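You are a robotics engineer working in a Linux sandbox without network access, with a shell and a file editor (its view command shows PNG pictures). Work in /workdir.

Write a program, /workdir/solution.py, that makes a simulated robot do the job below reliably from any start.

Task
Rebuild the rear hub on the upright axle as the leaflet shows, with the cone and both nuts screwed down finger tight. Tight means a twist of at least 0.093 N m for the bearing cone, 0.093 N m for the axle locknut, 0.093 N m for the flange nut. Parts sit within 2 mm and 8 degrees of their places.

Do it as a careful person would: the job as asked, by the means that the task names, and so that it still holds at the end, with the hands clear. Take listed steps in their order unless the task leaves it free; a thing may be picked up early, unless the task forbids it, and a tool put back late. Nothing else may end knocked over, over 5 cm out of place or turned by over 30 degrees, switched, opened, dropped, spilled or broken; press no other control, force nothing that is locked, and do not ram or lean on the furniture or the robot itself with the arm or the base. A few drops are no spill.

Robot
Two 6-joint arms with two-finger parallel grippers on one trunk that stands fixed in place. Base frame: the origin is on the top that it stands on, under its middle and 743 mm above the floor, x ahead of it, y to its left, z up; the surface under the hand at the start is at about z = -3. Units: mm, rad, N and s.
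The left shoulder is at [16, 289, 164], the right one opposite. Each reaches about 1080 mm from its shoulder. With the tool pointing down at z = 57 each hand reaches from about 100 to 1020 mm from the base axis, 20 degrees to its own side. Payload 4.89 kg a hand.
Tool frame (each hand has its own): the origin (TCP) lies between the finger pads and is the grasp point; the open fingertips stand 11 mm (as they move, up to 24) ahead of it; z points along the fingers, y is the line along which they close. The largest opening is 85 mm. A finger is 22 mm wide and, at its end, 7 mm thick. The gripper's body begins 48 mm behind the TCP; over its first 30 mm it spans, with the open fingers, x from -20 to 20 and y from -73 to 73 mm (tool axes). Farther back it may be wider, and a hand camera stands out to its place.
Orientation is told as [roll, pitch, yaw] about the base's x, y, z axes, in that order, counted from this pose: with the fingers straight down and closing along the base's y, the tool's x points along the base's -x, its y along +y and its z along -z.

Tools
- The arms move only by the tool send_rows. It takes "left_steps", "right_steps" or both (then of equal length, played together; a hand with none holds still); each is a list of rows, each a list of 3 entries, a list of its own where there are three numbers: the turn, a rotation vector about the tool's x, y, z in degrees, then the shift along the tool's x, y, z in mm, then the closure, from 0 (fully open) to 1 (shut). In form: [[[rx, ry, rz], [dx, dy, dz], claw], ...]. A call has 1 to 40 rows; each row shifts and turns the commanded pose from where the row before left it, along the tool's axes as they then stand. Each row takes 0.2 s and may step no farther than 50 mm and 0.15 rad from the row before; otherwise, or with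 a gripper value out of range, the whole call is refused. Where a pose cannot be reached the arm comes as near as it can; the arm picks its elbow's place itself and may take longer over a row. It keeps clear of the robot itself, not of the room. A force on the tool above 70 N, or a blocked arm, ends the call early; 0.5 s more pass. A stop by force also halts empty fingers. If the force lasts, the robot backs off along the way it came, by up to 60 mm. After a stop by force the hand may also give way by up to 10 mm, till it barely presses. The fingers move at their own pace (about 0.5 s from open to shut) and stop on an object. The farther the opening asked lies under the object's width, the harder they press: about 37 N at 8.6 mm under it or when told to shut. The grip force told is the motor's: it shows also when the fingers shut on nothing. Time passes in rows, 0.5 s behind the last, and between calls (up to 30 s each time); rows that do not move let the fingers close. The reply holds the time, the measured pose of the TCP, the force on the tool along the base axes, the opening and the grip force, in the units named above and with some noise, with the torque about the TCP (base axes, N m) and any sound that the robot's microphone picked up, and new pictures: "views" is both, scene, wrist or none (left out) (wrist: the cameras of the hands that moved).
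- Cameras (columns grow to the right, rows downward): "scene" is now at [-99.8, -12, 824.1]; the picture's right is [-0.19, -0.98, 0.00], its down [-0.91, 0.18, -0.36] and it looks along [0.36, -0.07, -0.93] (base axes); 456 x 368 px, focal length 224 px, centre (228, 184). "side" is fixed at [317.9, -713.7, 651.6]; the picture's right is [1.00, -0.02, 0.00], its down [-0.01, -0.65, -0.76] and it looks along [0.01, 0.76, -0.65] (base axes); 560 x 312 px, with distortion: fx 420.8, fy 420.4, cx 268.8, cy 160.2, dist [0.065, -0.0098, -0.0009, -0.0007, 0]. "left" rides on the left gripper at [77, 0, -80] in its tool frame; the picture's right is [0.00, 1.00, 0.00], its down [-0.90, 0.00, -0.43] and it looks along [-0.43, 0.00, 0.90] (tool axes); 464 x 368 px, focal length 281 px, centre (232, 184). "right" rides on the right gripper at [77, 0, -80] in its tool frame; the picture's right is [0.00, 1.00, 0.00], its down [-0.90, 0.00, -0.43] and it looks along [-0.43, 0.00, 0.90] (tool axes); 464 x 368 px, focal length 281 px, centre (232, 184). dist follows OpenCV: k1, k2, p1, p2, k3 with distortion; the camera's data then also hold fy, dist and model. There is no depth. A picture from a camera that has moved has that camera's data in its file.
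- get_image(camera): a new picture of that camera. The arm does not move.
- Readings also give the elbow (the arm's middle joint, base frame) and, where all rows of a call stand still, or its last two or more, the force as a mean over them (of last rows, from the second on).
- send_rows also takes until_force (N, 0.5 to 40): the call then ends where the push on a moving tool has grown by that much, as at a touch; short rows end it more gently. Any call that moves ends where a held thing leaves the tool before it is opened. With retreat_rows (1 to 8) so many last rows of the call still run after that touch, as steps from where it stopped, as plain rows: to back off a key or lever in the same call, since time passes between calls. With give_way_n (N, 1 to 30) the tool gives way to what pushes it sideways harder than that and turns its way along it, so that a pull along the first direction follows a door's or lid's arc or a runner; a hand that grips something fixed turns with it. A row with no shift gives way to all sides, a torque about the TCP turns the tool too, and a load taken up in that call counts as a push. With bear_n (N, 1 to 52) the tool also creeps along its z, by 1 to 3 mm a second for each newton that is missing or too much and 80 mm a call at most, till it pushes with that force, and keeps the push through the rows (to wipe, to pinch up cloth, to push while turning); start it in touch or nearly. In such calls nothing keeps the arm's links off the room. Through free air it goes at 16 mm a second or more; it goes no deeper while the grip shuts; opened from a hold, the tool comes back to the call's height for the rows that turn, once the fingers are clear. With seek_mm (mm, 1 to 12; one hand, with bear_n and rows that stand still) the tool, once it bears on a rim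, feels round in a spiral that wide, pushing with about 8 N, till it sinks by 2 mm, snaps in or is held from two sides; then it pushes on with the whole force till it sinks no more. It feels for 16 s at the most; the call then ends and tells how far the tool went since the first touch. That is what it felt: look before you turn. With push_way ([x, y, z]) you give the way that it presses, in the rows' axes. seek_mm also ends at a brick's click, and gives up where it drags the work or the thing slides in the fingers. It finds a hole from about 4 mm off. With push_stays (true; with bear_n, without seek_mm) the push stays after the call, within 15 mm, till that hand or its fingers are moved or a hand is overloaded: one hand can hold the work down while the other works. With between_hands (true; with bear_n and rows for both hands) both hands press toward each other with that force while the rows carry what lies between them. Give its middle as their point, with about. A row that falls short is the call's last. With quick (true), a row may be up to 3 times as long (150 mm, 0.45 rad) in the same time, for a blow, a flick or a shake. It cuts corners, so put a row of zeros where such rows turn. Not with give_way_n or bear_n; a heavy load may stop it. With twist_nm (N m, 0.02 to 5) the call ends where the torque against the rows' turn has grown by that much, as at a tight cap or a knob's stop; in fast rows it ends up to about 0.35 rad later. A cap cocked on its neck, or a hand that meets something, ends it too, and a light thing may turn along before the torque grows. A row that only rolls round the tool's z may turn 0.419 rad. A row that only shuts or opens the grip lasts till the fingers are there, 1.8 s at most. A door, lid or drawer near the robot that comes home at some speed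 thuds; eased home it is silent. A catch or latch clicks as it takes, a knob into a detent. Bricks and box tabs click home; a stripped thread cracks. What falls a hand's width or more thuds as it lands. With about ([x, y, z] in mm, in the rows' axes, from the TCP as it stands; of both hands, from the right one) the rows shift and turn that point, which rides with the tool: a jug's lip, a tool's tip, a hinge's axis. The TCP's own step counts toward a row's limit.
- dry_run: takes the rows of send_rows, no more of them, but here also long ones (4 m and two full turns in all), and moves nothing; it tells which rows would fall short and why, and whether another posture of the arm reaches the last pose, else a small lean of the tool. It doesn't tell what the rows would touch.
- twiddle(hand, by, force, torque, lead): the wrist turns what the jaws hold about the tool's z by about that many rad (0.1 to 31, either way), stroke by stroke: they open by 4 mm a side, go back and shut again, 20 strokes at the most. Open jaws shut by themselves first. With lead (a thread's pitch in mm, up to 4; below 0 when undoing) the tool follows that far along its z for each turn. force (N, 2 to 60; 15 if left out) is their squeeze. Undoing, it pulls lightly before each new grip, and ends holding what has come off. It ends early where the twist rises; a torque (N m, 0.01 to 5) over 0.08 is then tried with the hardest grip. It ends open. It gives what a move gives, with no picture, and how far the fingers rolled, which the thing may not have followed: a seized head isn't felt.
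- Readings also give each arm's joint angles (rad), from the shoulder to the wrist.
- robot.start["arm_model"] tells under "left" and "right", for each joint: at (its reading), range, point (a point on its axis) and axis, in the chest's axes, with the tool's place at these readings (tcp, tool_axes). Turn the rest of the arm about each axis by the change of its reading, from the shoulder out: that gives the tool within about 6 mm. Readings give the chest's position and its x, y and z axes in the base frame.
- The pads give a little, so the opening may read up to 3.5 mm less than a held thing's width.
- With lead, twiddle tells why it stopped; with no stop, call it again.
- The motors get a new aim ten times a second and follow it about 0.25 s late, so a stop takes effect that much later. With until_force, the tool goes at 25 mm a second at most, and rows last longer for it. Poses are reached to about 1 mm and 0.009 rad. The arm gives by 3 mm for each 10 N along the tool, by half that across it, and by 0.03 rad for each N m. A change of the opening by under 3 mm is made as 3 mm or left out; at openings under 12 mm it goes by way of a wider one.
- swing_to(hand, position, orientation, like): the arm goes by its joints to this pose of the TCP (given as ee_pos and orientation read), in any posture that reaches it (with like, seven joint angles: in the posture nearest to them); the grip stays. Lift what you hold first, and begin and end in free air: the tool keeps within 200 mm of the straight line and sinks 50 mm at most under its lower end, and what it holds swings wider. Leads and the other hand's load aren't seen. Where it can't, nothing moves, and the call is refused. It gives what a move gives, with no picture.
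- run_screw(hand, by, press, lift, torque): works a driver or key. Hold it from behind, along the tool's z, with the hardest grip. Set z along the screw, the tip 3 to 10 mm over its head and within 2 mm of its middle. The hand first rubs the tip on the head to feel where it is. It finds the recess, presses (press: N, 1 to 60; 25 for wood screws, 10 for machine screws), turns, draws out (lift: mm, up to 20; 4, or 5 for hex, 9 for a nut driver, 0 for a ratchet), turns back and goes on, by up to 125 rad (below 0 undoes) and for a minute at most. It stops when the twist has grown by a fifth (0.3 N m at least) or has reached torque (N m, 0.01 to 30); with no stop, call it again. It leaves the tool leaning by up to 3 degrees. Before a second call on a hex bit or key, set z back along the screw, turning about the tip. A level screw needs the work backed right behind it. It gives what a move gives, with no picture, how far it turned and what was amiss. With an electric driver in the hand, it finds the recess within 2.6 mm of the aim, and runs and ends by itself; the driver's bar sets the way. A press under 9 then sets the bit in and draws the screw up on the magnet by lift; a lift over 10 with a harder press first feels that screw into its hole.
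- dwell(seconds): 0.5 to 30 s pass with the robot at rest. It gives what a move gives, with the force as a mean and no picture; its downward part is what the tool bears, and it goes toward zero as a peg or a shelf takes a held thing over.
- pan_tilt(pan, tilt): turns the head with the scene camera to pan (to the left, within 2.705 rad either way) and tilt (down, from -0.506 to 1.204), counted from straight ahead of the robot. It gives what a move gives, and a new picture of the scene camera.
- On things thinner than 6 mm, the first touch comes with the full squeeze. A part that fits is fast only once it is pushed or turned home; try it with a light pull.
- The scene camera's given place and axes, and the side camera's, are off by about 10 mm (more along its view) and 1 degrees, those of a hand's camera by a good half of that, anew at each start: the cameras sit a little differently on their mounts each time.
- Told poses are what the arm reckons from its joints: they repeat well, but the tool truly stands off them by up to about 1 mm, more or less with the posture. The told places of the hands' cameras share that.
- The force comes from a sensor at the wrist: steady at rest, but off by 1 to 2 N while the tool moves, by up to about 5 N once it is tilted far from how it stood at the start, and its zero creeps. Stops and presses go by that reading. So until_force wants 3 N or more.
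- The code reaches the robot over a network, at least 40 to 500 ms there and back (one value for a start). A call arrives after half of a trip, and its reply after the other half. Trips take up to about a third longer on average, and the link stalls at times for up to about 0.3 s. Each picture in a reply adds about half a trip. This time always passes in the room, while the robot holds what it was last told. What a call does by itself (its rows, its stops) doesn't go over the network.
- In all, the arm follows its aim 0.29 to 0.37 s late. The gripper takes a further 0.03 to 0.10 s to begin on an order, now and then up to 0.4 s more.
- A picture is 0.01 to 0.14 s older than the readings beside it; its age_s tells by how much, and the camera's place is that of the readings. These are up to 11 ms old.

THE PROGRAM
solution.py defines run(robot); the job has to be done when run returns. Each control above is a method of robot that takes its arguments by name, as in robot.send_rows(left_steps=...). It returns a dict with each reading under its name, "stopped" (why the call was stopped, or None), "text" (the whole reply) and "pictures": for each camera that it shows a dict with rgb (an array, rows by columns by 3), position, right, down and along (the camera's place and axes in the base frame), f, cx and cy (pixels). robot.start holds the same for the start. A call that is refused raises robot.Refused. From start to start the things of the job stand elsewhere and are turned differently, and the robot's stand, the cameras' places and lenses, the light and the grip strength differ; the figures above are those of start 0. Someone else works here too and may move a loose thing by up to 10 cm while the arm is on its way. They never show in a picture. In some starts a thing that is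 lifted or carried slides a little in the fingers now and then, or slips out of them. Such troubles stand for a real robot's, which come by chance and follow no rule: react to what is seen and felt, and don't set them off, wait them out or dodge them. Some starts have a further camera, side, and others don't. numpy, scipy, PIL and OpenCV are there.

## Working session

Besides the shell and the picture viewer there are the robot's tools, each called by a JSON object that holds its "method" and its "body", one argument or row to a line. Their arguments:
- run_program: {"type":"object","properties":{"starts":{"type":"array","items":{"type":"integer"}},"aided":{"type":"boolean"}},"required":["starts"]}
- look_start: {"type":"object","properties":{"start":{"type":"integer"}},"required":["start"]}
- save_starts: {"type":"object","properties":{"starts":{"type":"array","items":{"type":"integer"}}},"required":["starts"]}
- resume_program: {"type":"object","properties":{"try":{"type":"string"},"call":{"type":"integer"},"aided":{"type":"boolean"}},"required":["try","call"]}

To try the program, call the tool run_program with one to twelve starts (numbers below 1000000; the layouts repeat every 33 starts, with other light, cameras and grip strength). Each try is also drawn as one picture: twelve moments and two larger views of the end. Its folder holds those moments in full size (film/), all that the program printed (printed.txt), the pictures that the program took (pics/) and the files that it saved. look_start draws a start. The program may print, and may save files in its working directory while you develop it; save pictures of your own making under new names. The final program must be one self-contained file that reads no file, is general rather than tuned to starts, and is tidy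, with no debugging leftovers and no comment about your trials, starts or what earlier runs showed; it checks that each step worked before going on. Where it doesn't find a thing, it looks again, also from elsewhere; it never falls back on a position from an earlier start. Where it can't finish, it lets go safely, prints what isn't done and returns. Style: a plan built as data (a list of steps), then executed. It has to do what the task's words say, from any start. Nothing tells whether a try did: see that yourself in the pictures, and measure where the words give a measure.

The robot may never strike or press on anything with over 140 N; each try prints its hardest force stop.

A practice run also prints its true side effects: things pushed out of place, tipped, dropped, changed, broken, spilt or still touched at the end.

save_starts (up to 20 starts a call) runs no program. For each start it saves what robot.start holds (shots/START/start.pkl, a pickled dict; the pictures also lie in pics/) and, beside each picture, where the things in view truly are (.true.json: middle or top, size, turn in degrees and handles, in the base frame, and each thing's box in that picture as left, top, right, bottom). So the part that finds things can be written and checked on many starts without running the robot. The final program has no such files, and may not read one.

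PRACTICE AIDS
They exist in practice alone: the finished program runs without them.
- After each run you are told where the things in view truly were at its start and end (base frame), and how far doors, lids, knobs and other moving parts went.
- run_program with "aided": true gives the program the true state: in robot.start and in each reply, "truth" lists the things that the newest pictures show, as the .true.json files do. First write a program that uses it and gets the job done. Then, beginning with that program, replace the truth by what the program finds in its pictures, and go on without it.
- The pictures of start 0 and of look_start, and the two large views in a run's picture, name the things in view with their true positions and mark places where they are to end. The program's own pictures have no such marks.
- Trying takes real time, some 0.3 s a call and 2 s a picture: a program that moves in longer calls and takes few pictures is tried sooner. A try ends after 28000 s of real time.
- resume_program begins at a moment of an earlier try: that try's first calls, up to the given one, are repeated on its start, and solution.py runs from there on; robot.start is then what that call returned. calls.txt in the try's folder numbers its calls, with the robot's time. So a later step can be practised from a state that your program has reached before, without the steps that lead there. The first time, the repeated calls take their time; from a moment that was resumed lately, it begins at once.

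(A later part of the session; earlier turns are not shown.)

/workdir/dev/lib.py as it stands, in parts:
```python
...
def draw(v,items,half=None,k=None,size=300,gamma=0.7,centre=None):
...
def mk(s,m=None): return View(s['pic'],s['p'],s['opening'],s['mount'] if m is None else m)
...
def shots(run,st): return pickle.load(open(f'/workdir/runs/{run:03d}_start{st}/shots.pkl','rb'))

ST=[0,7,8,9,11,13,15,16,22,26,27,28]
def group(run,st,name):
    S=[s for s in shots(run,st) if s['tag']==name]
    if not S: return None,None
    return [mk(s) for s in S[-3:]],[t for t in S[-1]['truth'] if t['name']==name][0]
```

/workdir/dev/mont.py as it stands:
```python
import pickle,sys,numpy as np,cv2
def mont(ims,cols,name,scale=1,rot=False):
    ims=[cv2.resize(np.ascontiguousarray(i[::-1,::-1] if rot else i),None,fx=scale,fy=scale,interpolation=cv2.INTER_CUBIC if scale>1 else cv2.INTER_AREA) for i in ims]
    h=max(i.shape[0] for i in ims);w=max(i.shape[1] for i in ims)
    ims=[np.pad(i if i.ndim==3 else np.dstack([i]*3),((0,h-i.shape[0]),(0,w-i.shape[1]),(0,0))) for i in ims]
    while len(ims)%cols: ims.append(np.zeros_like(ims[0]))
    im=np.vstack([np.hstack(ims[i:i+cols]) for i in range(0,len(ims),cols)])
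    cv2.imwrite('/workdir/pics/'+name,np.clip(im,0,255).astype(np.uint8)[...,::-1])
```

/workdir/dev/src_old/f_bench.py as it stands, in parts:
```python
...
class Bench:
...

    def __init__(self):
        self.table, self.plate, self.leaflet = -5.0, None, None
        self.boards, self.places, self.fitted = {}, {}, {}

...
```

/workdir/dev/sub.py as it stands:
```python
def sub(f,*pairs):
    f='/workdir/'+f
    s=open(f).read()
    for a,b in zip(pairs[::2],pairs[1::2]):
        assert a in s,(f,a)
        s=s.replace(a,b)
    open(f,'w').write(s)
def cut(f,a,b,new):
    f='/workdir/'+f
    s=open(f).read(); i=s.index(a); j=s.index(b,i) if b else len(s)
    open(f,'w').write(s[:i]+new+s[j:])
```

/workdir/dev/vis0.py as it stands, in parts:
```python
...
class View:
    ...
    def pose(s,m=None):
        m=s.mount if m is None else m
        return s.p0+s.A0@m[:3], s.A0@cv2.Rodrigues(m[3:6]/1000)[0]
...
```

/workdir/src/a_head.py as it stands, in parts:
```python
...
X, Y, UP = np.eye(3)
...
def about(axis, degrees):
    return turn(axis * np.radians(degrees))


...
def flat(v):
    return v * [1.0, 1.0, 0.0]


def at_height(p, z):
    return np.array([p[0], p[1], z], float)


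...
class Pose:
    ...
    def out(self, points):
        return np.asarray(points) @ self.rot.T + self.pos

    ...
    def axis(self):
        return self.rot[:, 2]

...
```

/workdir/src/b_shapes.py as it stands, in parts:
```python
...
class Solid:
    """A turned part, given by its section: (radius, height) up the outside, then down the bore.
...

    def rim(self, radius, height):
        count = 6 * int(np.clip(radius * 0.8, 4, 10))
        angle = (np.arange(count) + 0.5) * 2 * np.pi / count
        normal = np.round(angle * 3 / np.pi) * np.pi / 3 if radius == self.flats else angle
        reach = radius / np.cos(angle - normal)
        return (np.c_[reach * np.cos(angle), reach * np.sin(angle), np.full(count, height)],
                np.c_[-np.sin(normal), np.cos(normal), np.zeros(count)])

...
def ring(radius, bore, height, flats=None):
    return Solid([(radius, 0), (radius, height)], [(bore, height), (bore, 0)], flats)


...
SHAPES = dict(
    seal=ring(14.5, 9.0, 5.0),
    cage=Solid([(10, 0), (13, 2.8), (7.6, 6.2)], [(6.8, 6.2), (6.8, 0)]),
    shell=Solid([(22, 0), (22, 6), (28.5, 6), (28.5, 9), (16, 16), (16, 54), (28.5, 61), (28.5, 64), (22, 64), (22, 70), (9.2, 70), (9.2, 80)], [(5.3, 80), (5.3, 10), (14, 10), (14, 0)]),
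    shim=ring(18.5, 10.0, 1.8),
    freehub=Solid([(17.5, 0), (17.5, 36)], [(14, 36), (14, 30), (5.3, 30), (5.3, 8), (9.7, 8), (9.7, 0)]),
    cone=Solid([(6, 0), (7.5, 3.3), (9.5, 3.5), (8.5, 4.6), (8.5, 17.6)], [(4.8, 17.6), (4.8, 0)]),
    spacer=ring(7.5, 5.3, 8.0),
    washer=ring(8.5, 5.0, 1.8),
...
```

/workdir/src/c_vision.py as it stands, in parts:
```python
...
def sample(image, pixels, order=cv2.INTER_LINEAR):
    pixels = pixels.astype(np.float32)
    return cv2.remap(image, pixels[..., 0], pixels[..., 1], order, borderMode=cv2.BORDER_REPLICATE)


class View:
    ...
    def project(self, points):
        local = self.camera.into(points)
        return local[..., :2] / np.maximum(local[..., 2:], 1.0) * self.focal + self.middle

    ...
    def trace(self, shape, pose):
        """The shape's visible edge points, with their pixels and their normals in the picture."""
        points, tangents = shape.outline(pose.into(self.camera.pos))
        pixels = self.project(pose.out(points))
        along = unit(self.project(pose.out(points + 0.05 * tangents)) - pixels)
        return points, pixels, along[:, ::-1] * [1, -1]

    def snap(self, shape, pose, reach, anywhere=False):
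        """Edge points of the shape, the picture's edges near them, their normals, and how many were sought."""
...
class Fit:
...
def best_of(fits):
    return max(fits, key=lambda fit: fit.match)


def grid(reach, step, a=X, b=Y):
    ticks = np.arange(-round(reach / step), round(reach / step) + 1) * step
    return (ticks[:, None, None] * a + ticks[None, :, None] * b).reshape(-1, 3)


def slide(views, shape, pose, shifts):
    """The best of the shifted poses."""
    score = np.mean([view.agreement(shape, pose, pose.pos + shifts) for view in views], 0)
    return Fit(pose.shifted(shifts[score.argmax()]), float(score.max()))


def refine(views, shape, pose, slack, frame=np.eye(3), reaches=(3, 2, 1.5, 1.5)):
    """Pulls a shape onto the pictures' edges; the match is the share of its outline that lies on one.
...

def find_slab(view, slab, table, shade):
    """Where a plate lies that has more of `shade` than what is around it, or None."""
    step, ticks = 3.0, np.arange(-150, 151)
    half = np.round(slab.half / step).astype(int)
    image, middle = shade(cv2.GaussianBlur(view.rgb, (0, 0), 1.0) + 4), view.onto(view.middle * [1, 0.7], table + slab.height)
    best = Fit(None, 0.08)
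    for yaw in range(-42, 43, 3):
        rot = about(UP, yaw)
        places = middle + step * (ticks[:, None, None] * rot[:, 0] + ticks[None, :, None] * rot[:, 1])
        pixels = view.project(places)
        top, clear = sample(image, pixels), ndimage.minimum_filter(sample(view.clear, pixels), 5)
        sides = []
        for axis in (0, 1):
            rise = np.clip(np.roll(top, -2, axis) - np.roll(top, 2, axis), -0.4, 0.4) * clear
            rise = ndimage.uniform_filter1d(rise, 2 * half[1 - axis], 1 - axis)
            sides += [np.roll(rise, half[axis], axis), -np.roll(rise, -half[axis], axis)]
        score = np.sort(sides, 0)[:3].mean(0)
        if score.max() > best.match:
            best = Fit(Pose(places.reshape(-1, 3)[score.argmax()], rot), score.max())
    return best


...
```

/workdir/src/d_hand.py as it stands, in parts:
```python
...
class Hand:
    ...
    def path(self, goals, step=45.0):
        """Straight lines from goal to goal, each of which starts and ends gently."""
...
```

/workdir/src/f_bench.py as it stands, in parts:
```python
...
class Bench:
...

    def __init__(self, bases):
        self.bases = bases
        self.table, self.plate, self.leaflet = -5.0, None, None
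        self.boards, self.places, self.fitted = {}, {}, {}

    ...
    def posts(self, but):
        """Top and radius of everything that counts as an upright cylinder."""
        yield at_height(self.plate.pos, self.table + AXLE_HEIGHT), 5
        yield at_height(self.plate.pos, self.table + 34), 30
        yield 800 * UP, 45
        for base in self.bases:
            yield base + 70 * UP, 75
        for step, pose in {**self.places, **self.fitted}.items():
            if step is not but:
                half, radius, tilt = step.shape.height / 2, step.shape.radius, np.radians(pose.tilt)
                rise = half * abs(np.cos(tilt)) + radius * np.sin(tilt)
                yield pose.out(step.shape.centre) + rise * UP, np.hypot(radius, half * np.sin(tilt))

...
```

```bash
cd /workdir && python3 - <<'E'
import sys; sys.path.insert(0,'dev')
from sub import *
cut('src/b_shapes.py','    shell=Solid','    spacer=ring','''    shell=Solid([(22.4, 0), (22.4, 13), (29.2, 14), (16, 16), (16, 62), (29.2, 65), (22.4, 65.5), (22.4, 70.3),
                 (9.5, 70.3), (9.5, 80)], [(5.5, 80), (5.5, 10), (14, 10), (14, 0)]),
    shim=ring(18.5, 10.0, 1.8),
    freehub=Solid([(18.7, 0), (18.7, 1.4), (17, 1.4), (17, 33.4), (16.1, 35.7)],
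                  [(13.6, 35.7), (13.6, 27.8), (5.5, 27.8), (5.5, 10), (9.7, 10), (9.7, 0)]),
    cone=Solid([(6.8, 0), (6.8, 4), (9.8, 4), (9.8, 4.6), (8.5, 4.8), (8.5, 17.7)], [(5, 17.7), (5, 0)]),
''')
sub('src/b_shapes.py','''    def rim(self, radius''','''    def half_height(self, rot):
        """How far it reaches below its middle when turned so."""
        radii, heights = self.outside.T
        return float(np.max(radii * np.hypot(*rot[:2, 2]) - (heights - self.height / 2) * rot[2, 2]))

    def resting(self, place, rot):
        """Its pose with its middle over `place` and its lowest point at that level."""
        return Pose(place + self.half_height(rot) * UP - rot @ self.centre, rot)

    def rim(self, radius''')
sub('src/f_bench.py',"    def __init__(self, bases):\n        self.bases = bases\n","    def __init__(self):\n","        yield 800 * UP, 45\n        for base in self.bases:\n            yield base + 70 * UP, 75\n","")
sub('src/c_vision.py','def find_slab(','''def attitudes(tilts, step):
    """Ways for a part to lie, about `step` degrees apart."""
    return [about(UP, yaw) @ about(Y, tilt) for tilt in tilts
            for yaw in np.linspace(0, 360, max(1, round(360 / step * np.sin(np.radians(tilt)))), endpoint=False)]


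def blots(views, radius, level):
    """Places on the bench where something of this size stands out from its background, the plainest first."""
    step = 2.0
    places = np.dstack(np.meshgrid(np.arange(30, 680, step), np.arange(-540, 540, step), level))
    total, count = np.zeros((2, *places.shape[:2]))
    for view in views:
        pixels = view.project(places)
        top = (16 * np.sqrt(sample(view.rgb, pixels))).astype(np.uint8)
        odd = np.minimum(cv2.absdiff(top, cv2.medianBlur(top, int(4.5 * radius / step) | 1)).max(2) / 40, 1)
        clear = ndimage.minimum_filter(sample(view.clear, pixels), int(2 * radius / step)) > 0.99
        weight = clear * (300 / np.linalg.norm(places - view.camera.pos, axis=2)) ** 2
        inner, outer = (cv2.GaussianBlur(odd, (0, 0), share * radius / step) for share in (0.6, 1.6))
        total, count = total + weight * (inner - outer), count + weight
    score = total / (count + 0.1)
    peaks = (score == ndimage.maximum_filter(score, int(2 * radius / step))) & (score > 0.06)
    order = np.argsort(-score[peaks])[:30]
    return list(zip(places[peaks][order], score[peaks][order]))


def sightings(views, shape, table):
    """Rough poses of whatever looks like this shape in pictures from afar."""
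    fits, size = [], (shape.radius + shape.height / 2) / 2 if shape.height > 2 * shape.radius else shape.radius
    shifts = np.vstack([grid(2 + size / 3, 1.2) + z * UP for z in (0, 4.5, 9, 17)])
    for place, plainness in blots(views, size, table + 5 + shape.height / 2):
        seeing = [view for view in views if sample(view.clear, view.project(place + grid(size, size))[None]).min() > 0]
        seeing = sorted(seeing, key=lambda view: np.linalg.norm(view.camera.pos - place))[:3]
        if seeing:
            fit = best_of(slide(seeing, shape, shape.resting(at_height(place, table), rot), shifts)
                          for rot in attitudes((0, 18, 90, 180), 30))
            fits.append(Fit(fit.pose, fit.match + plainness / 2)); fits[-1].dbg = (fit.match, plainness, len(seeing))
    return fits


def recognise(views, shape, near, table):
    """The pose of a part that lies near a place in whatever way, from close pictures."""
    shifts = np.vstack([grid(4 + shape.radius / 4, 1.2) + z * UP for z in np.arange(0, 22, 1.5)])
    rough = [slide(views, shape, shape.resting(at_height(near, table), rot), shifts)
             for rot in attitudes(range(0, 181, 18), 20)]
    tried = [rough[0], rough[-1], *sorted(rough[1:-1], key=lambda fit: -fit.match)[:10]]
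    spins = range(0, 60, 15) if shape.flats else [0]
    fits = [refine(views, shape, fit.pose @ Pose(0 * UP, about(UP, spin)), [2, 2, 2, 8, 8, 8], reaches=(4, 3, 2, 1.5))
            for fit in tried for spin in spins]
    best_of(fits).dbg = fits
    return best_of(fits)


def find_slab(''')
E
cd dev; cat > v4.py <<'E'
from lib import *
for st in ST[int(sys.argv[1])::2]:
    S=shots(23,st); T={}
    for s in S:
        for t in s['truth']: T[t['name']]=t
    table=T['hub shell']['centre'][2]-49
    mount={s['hand']:s['mount'] for s in S}
    for key,name,hand in (('shell','hub shell','right'),('freehub','freehub body','right'),('cone','bearing cone','left')):
        sh=SHAPES[key]; c=np.array(T[name]['centre'])
        V=[mk(s,mount[hand]) for s in S if s['hand']==hand and s['tag']=='survey'][:4]
        if not V: continue
        if key=='cone': V+=[mk(s) for s in S if s['tag']=='scan']
        t0=time.time(); F=sorted(sightings(V,sh,table),key=lambda f:-f.match); t1=time.time()
        d=[np.linalg.norm(flat(f.pose.out(sh.centre)-c)) for f in F]; k=int(np.argmin(d)); o=[f for f,x in zip(F,d) if x>15][0]
        line=f'{st} {key} rank {k} d {d[k]:.1f} {np.array(F[k].dbg)} other {np.array(o.dbg)} {o.pose.pos[:2].round()} {t1-t0:.0f}s'
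        C,t=group(23,st,name)
        if C:
            f=recognise(C,sh,F[k].pose.out(sh.centre),table)
            alt=max([g.match for g in f.dbg if g.pose.axis@f.pose.axis<0.9],default=0)
            line+=f' | m {f.match:.2f} alt {alt:.2f} tilt {f.pose.tilt:.1f}/{t["tilt"]} e {(f.pose.out(sh.centre)-c).round(1)} {time.time()-t1:.0f}s'
        print(line,flush=True)
E
export OMP_NUM_THREADS=1; (python3 v4.py 0 > /tmp/o0 & python3 v4.py 1 > /tmp/o1; wait); cat /tmp/o0 /tmp/o1 | sort -k2,2 -k1,1n
```

```text
0 cone rank 2 d 0.8 [0.65 0.32 3.  ] other [0.68 0.43 3.  ] [ 199. -270.] 2s | m 0.69 alt 0.41 tilt 0.7/0 e [ 0.3 -0.1  0.8] 2s
7 cone rank 2 d 0.4 [0.62 0.43 3.  ] other [0.69 0.31 3.  ] [ 275. -246.] 2s | m 0.70 alt 0.40 tilt 0.2/0 e [ 0.4 -0.1  0.3] 2s
8 cone rank 0 d 0.6 [0.71 0.37 3.  ] other [0.66 0.41 3.  ] [ 193. -289.] 2s | m 0.72 alt 0.46 tilt 0.3/0 e [ 0.4 -0.4  0. ] 2s
11 cone rank 1 d 2.2 [0.63 0.4  3.  ] other [0.62 0.42 3.  ] [ 233. -323.] 2s | m 0.71 alt 0.45 tilt 0.2/0 e [0.1 0.8 0.2] 2s
13 cone rank 0 d 1.0 [0.67 0.46 3.  ] other [0.64 0.42 3.  ] [ 190. -188.] 2s
15 cone rank 2 d 1.0 [0.66 0.36 3.  ] other [0.7  0.37 3.  ] [ 304. -271.] 2s | m 0.75 alt 0.41 tilt 0.4/0 e [-0.1  0.3 -0.2] 2s
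16 cone rank 0 d 0.8 [0.76 0.42 3.  ] other [0.62 0.37 3.  ] [ 248. -270.] 2s | m 0.65 alt 0.45 tilt 0.8/0 e [-0.5  0.6  0. ] 2s
22 cone rank 3 d 1.4 [0.57 0.39 3.  ] other [0.74 0.33 3.  ] [ 247. -286.] 2s | m 0.64 alt 0.40 tilt 179.0/180 e [0.7 0.7 1.2] 2s
26 cone rank 7 d 0.7 [0.43 0.38 3.  ] other [0.69 0.34 3.  ] [ 255. -380.] 2s | m 0.42 alt 0.31 tilt 94.4/97 e [0.5 0.7 1.5] 2s
27 cone rank 1 d 2.2 [0.61 0.49 3.  ] other [0.68 0.41 3.  ] [ 147. -299.] 2s | m 0.45 alt 0.31 tilt 93.4/97 e [-0.6  0.4  0.2] 2s
28 cone rank 6 d 26.2 [0.49 0.33 3.  ] other [0.61 0.42 3.  ] [ 147. -314.] 2s | m 0.42 alt 0.41 tilt 159.6/0 e [25.2 -6.8 -3.4] 2s
0 freehub rank 0 d 1.2 [0.53 0.44 3.  ] other [0.47 0.33 1.  ] [ 173. -109.] 5s | m 0.60 alt 0.28 tilt 16.4/17 e [ 0.3  0.  -0.3] 6s
7 freehub rank 0 d 1.0 [0.59 0.42 3.  ] other [0.46 0.16 1.  ] [369.  -6.] 5s | m 0.67 alt 0.36 tilt 0.2/0 e [ 0.4 -0.6  0.5] 6s
8 freehub rank 0 d 1.1 [0.71 0.46 2.  ] other [0.39 0.34 2.  ] [260. -11.] 5s | m 0.63 alt 0.39 tilt 0.3/0 e [ 0.9 -0.1  0.5] 6s
9 freehub rank 0 d 1.0 [0.66 0.39 3.  ] other [0.43 0.24 1.  ] [526. -85.] 6s | m 0.62 alt 0.31 tilt 0.2/0 e [-0.   0.5 -1.1] 6s
11 freehub rank 0 d 0.4 [0.61 0.37 3.  ] other [0.46 0.28 3.  ] [272. -42.] 6s | m 0.68 alt 0.38 tilt 18.8/19 e [ 0.1  0.5 -0.3] 6s
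13 freehub rank 0 d 2.8 [0.53 0.29 3.  ] other [0.46 0.32 3.  ] [237.  98.] 5s | m 0.65 alt 0.35 tilt 0.5/0 e [-0.2  0.1 -0.7] 6s
15 freehub rank 0 d 0.6 [0.63 0.42 2.  ] other [0.48 0.33 1.  ] [ 247. -106.] 6s | m 0.62 alt 0.28 tilt 0.7/0 e [-0.1 -0.1 -0.7] 6s
16 freehub rank 0 d 1.0 [0.64 0.39 3.  ] other [0.56 0.18 1.  ] [663. 235.] 5s | m 0.52 alt 0.36 tilt 18.2/19 e [1.2 0.2 0.2] 6s
22 freehub rank 0 d 0.9 [0.62 0.36 3.  ] other [0.38 0.28 1.  ] [482. -85.] 5s | m 0.66 alt 0.37 tilt 17.6/18 e [-1.  -0.  -0.4] 6s
26 freehub rank 0 d 1.7 [0.59 0.45 2.  ] other [0.37 0.35 2.  ] [ 429. -182.] 5s | m 0.63 alt 0.28 tilt 0.0/0 e [-0.5  0.9 -0.1] 6s
27 freehub rank 0 d 9.9 [0.68 0.46 1.  ] other [0.46 0.16 1.  ] [ 330. -159.] 5s
28 freehub rank 0 d 9.6 [0.41 0.37 2.  ] other [0.45 0.2  1.  ] [ 309. -142.] 5s | m 0.58 alt 0.29 tilt 0.6/0 e [0.3 0.3 0.2] 6s
0 shell rank 0 d 1.0 [0.38 0.38 3.  ] other [0.25 0.26 1.  ] [ 196. -106.] 7s | m 0.63 alt 0.29 tilt 0.1/0 e [-0.1  0.3  0.9] 13s
7 shell rank 0 d 0.4 [0.4  0.38 3.  ] other [0.26 0.26 1.  ] [218. -78.] 6s | m 0.68 alt 0.30 tilt 0.1/0 e [ 0.4 -1.1  1.2] 13s
8 shell rank 0 d 1.5 [0.45 0.37 3.  ] other [0.27 0.21 1.  ] [543. 163.] 7s | m 0.67 alt 0.27 tilt 0.2/0 e [ 1.5 -0.5  1. ] 13s
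9 shell rank 0 d 0.6 [0.45 0.36 3.  ] other [0.28 0.29 1.  ] [236. -86.] 7s | m 0.65 alt 0.29 tilt 0.1/0 e [0.1 0.5 0. ] 13s
11 shell rank 0 d 1.1 [0.47 0.37 3.  ] other [0.2  0.23 2.  ] [231. -36.] 7s | m 0.65 alt 0.29 tilt 0.1/0 e [-0.3 -0.4  0.1] 12s
13 shell rank 0 d 7.6 [0.32 0.35 3.  ] other [0.24 0.23 1.  ] [169. -41.] 7s | m 0.61 alt 0.24 tilt 0.1/0 e [ 0.1  0.5 -0.3] 12s
15 shell rank 0 d 0.2 [0.43 0.36 3.  ] other [0.29 0.28 1.  ] [ 226. -100.] 6s | m 0.57 alt 0.23 tilt 0.1/0 e [ 0.3  0.1 -0.3] 12s
16 shell rank 0 d 0.7 [0.45 0.37 3.  ] other [0.26 0.26 1.  ] [ 213. -114.] 6s | m 0.68 alt 0.31 tilt 0.1/0 e [0.4 0.2 0.9] 12s
22 shell rank 0 d 1.1 [0.45 0.35 3.  ] other [0.3  0.26 1.  ] [ 199. -114.] 7s | m 0.64 alt 0.26 tilt 0.2/0 e [0.3 0.6 0.5] 12s
26 shell rank 0 d 0.4 [0.38 0.37 3.  ] other [0.15 0.23 3.  ] [221.  28.] 6s | m 0.62 alt 0.27 tilt 0.2/0 e [0.1 0.8 0.7] 12s
27 shell rank 0 d 1.8 [0.41 0.38 3.  ] other [0.24 0.21 2.  ] [533. 169.] 6s | m 0.59 alt 0.28 tilt 0.2/0 e [-1.1  0.4  0.4] 12s
28 shell rank 0 d 0.4 [0.4  0.36 3.  ] other [0.3  0.27 1.  ] [688. 229.] 7s | m 0.61 alt 0.29 tilt 0.2/0 e [0.1 0.8 0.8] 12s
```

```bash
cd /workdir/dev; cat > v5.py <<'E'
from lib import *
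def hull(views,sh,pose):
    a=n=0
    for v in views:
        H=cv2.convexHull(v.trace(sh,pose)[1].astype(np.float32))
        on=lambda px:np.array([cv2.pointPolygonTest(H,tuple(map(float,p)),True)<0.4 for p in px],bool)
        P,E,N,_=v.snap(sh,pose,1.5); px=v.project(pose.out(P))
        a+=(np.exp(-((E-px)*N).sum(1)**2)*on(px)).sum(); n+=on(v.trace(sh,pose)[1]).sum()
    return a/n
for sh in (SHAPES['cone'],Solid([(6.7,0),(6.7,4),(9.7,4),(9.6,5.3),(8.5,5.4),(8.4,17.7)],[(5,17.7),(5,0)]),Solid([(6.7,0),(6.7,4),(9.8,4.2),(8.5,5.2),(8.4,17.7)],[(5,17.7),(5,0)])):
    ims=[]
    for st,name,off in ((26,0,0),(27,0,0),(22,0,0),(16,0,0),(28,0,0),(28,0,[22,-9,0]),(15,0,[22,34,0]),(15,0,[21,-34,0]),(8,'freehub body',0),(8,'freehub body',[10,10,0]),(8,'hub shell',0),(0,0,[46,16,0]),(0,0,[20,40,0])):
        C,t=group(23,st,name or 'bearing cone'); table=group(23,st,'hub shell')[1]['centre'][2]-49
        f=recognise(C,sh,np.array(t['centre'])+off,table); ims.append(draw(C[0],[(sh,f.pose)],size=180))
        print(st,name,off,'m %.2f hull %.2f tilt %.0f low %.1f'%(f.match,hull(C,sh,f.pose),f.pose.tilt,f.pose.out(sh.centre)[2]-sh.half_height(f.pose.rot)-table),end=' | ')
    print('\n')
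E
python3 v5.py
```

```text
26 0 0 m 0.43 hull 0.41 tilt 94 low 0.8 | 27 0 0 m 0.45 hull 0.46 tilt 94 low -0.3 | 22 0 0 m 0.64 hull 0.78 tilt 179 low 0.2 | 16 0 0 m 0.65 hull 0.78 tilt 1 low 0.1 | 28 0 0 m 0.71 hull 0.73 tilt 0 low 9.6 | 28 0 [22, -9, 0] m 0.41 hull 0.33 tilt 157 low 1.7 | 15 0 [22, 34, 0] m 0.44 hull 0.35 tilt 8 low 4.8 | 15 0 [21, -34, 0] m 0.44 hull 0.36 tilt 163 low 1.8 | 8 freehub body 0 m 0.38 hull 0.31 tilt 38 low 15.5 | 8 freehub body [10, 10, 0] m 0.33 hull 0.30 tilt 69 low 19.9 | 8 hub shell 0 m 0.24 hull 0.22 tilt 29 low 24.7 | 0 0 [46, 16, 0] m 0.48 hull 0.48 tilt 2 low 11.4 | 0 0 [20, 40, 0] m 0.27 hull 0.29 tilt 55 low -1.7 | 

26 0 0 m 0.43 hull 0.47 tilt 96 low 1.3 | 27 0 0 m 0.44 hull 0.48 tilt 94 low 0.1 | 22 0 0 m 0.62 hull 0.78 tilt 180 low 0.4 | 16 0 0 m 0.59 hull 0.72 tilt 2 low -0.1 | 28 0 0 m 0.66 hull 0.67 tilt 0 low 9.5 | 28 0 [22, -9, 0] m 0.43 hull 0.32 tilt 157 low 1.9 | 15 0 [22, 34, 0] m 0.47 hull 0.43 tilt 9 low 4.9 | 15 0 [21, -34, 0] m 0.43 hull 0.35 tilt 165 low 1.7 | 8 freehub body 0 m 0.35 hull 0.27 tilt 37 low 15.3 | 8 freehub body [10, 10, 0] m 0.32 hull 0.34 tilt 57 low 20.8 | 8 hub shell 0 m 0.23 hull 0.20 tilt 29 low 24.7 | 0 0 [46, 16, 0] m 0.48 hull 0.49 tilt 3 low 10.9 | 0 0 [20, 40, 0] m 0.20 hull 0.37 tilt 113 low 11.1 | 

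26 0 0 m 0.44 hull 0.46 tilt 95 low 1.2 | 27 0 0 m 0.46 hull 0.47 tilt 93 low -0.2 | 22 0 0 m 0.59 hull 0.78 tilt 180 low 0.4 | 16 0 0 m 0.59 hull 0.75 tilt 1 low 0.2 | 28 0 0 m 0.67 hull 0.68 tilt 0 low 9.6 | 28 0 [22, -9, 0] m 0.39 hull 0.28 tilt 163 low 2.6 | 15 0 [22, 34, 0] m 0.51 hull 0.43 tilt 8 low 4.9 | 15 0 [21, -34, 0] m 0.42 hull 0.32 tilt 163 low 1.6 | 8 freehub body 0 m 0.37 hull 0.29 tilt 38 low 15.7 | 8 freehub body [10, 10, 0] m 0.31 hull 0.36 tilt 36 low 20.1 | 8 hub shell 0 m 0.22 hull 0.33 tilt 111 low 21.7 | 0 0 [46, 16, 0] m 0.49 hull 0.43 tilt 12 low 11.9 | 0 0 [20, 40, 0] m 0.24 hull 0.27 tilt 54 low 13.0 | 
```

```bash
cd /workdir/dev; cat > v6.py <<'E'
from lib import *
sh=SHAPES['cone']; ims=[]
for st in (26,27):
    C,t=group(23,st,'bearing cone'); table=group(23,st,'hub shell')[1]['centre'][2]-49
    f=recognise(C,sh,np.array(t['centre']),table); ims+=[draw(v,[(sh,f.pose)],size=330) for v in C]
    print([[(t['centre'],t['yaw']) for t in s['truth'] if t['name']=='bearing cone'] for s in shots(23,st)[-3:]],[v.grain for v in C])
mont(ims,3,'a.png')
E
python3 v6.py
```

```text
[[([354.0, -21.0, 2.0], 170.0)], [([354.0, -21.0, 2.0], 170.0)], [([354.0, -21.0, 2.0], 170.0)]] [2.8270938873291014, 2.8356113910675047, 2.7886555671691893]
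[[([320.0, -312.0, 1.0], 59.0)], [([320.0, -312.0, 1.0], 59.0)], [([320.0, -312.0, 1.0], 59.0)]] [2.1418807983398436, 2.1374795913696287, 1.9773331165313721]
```

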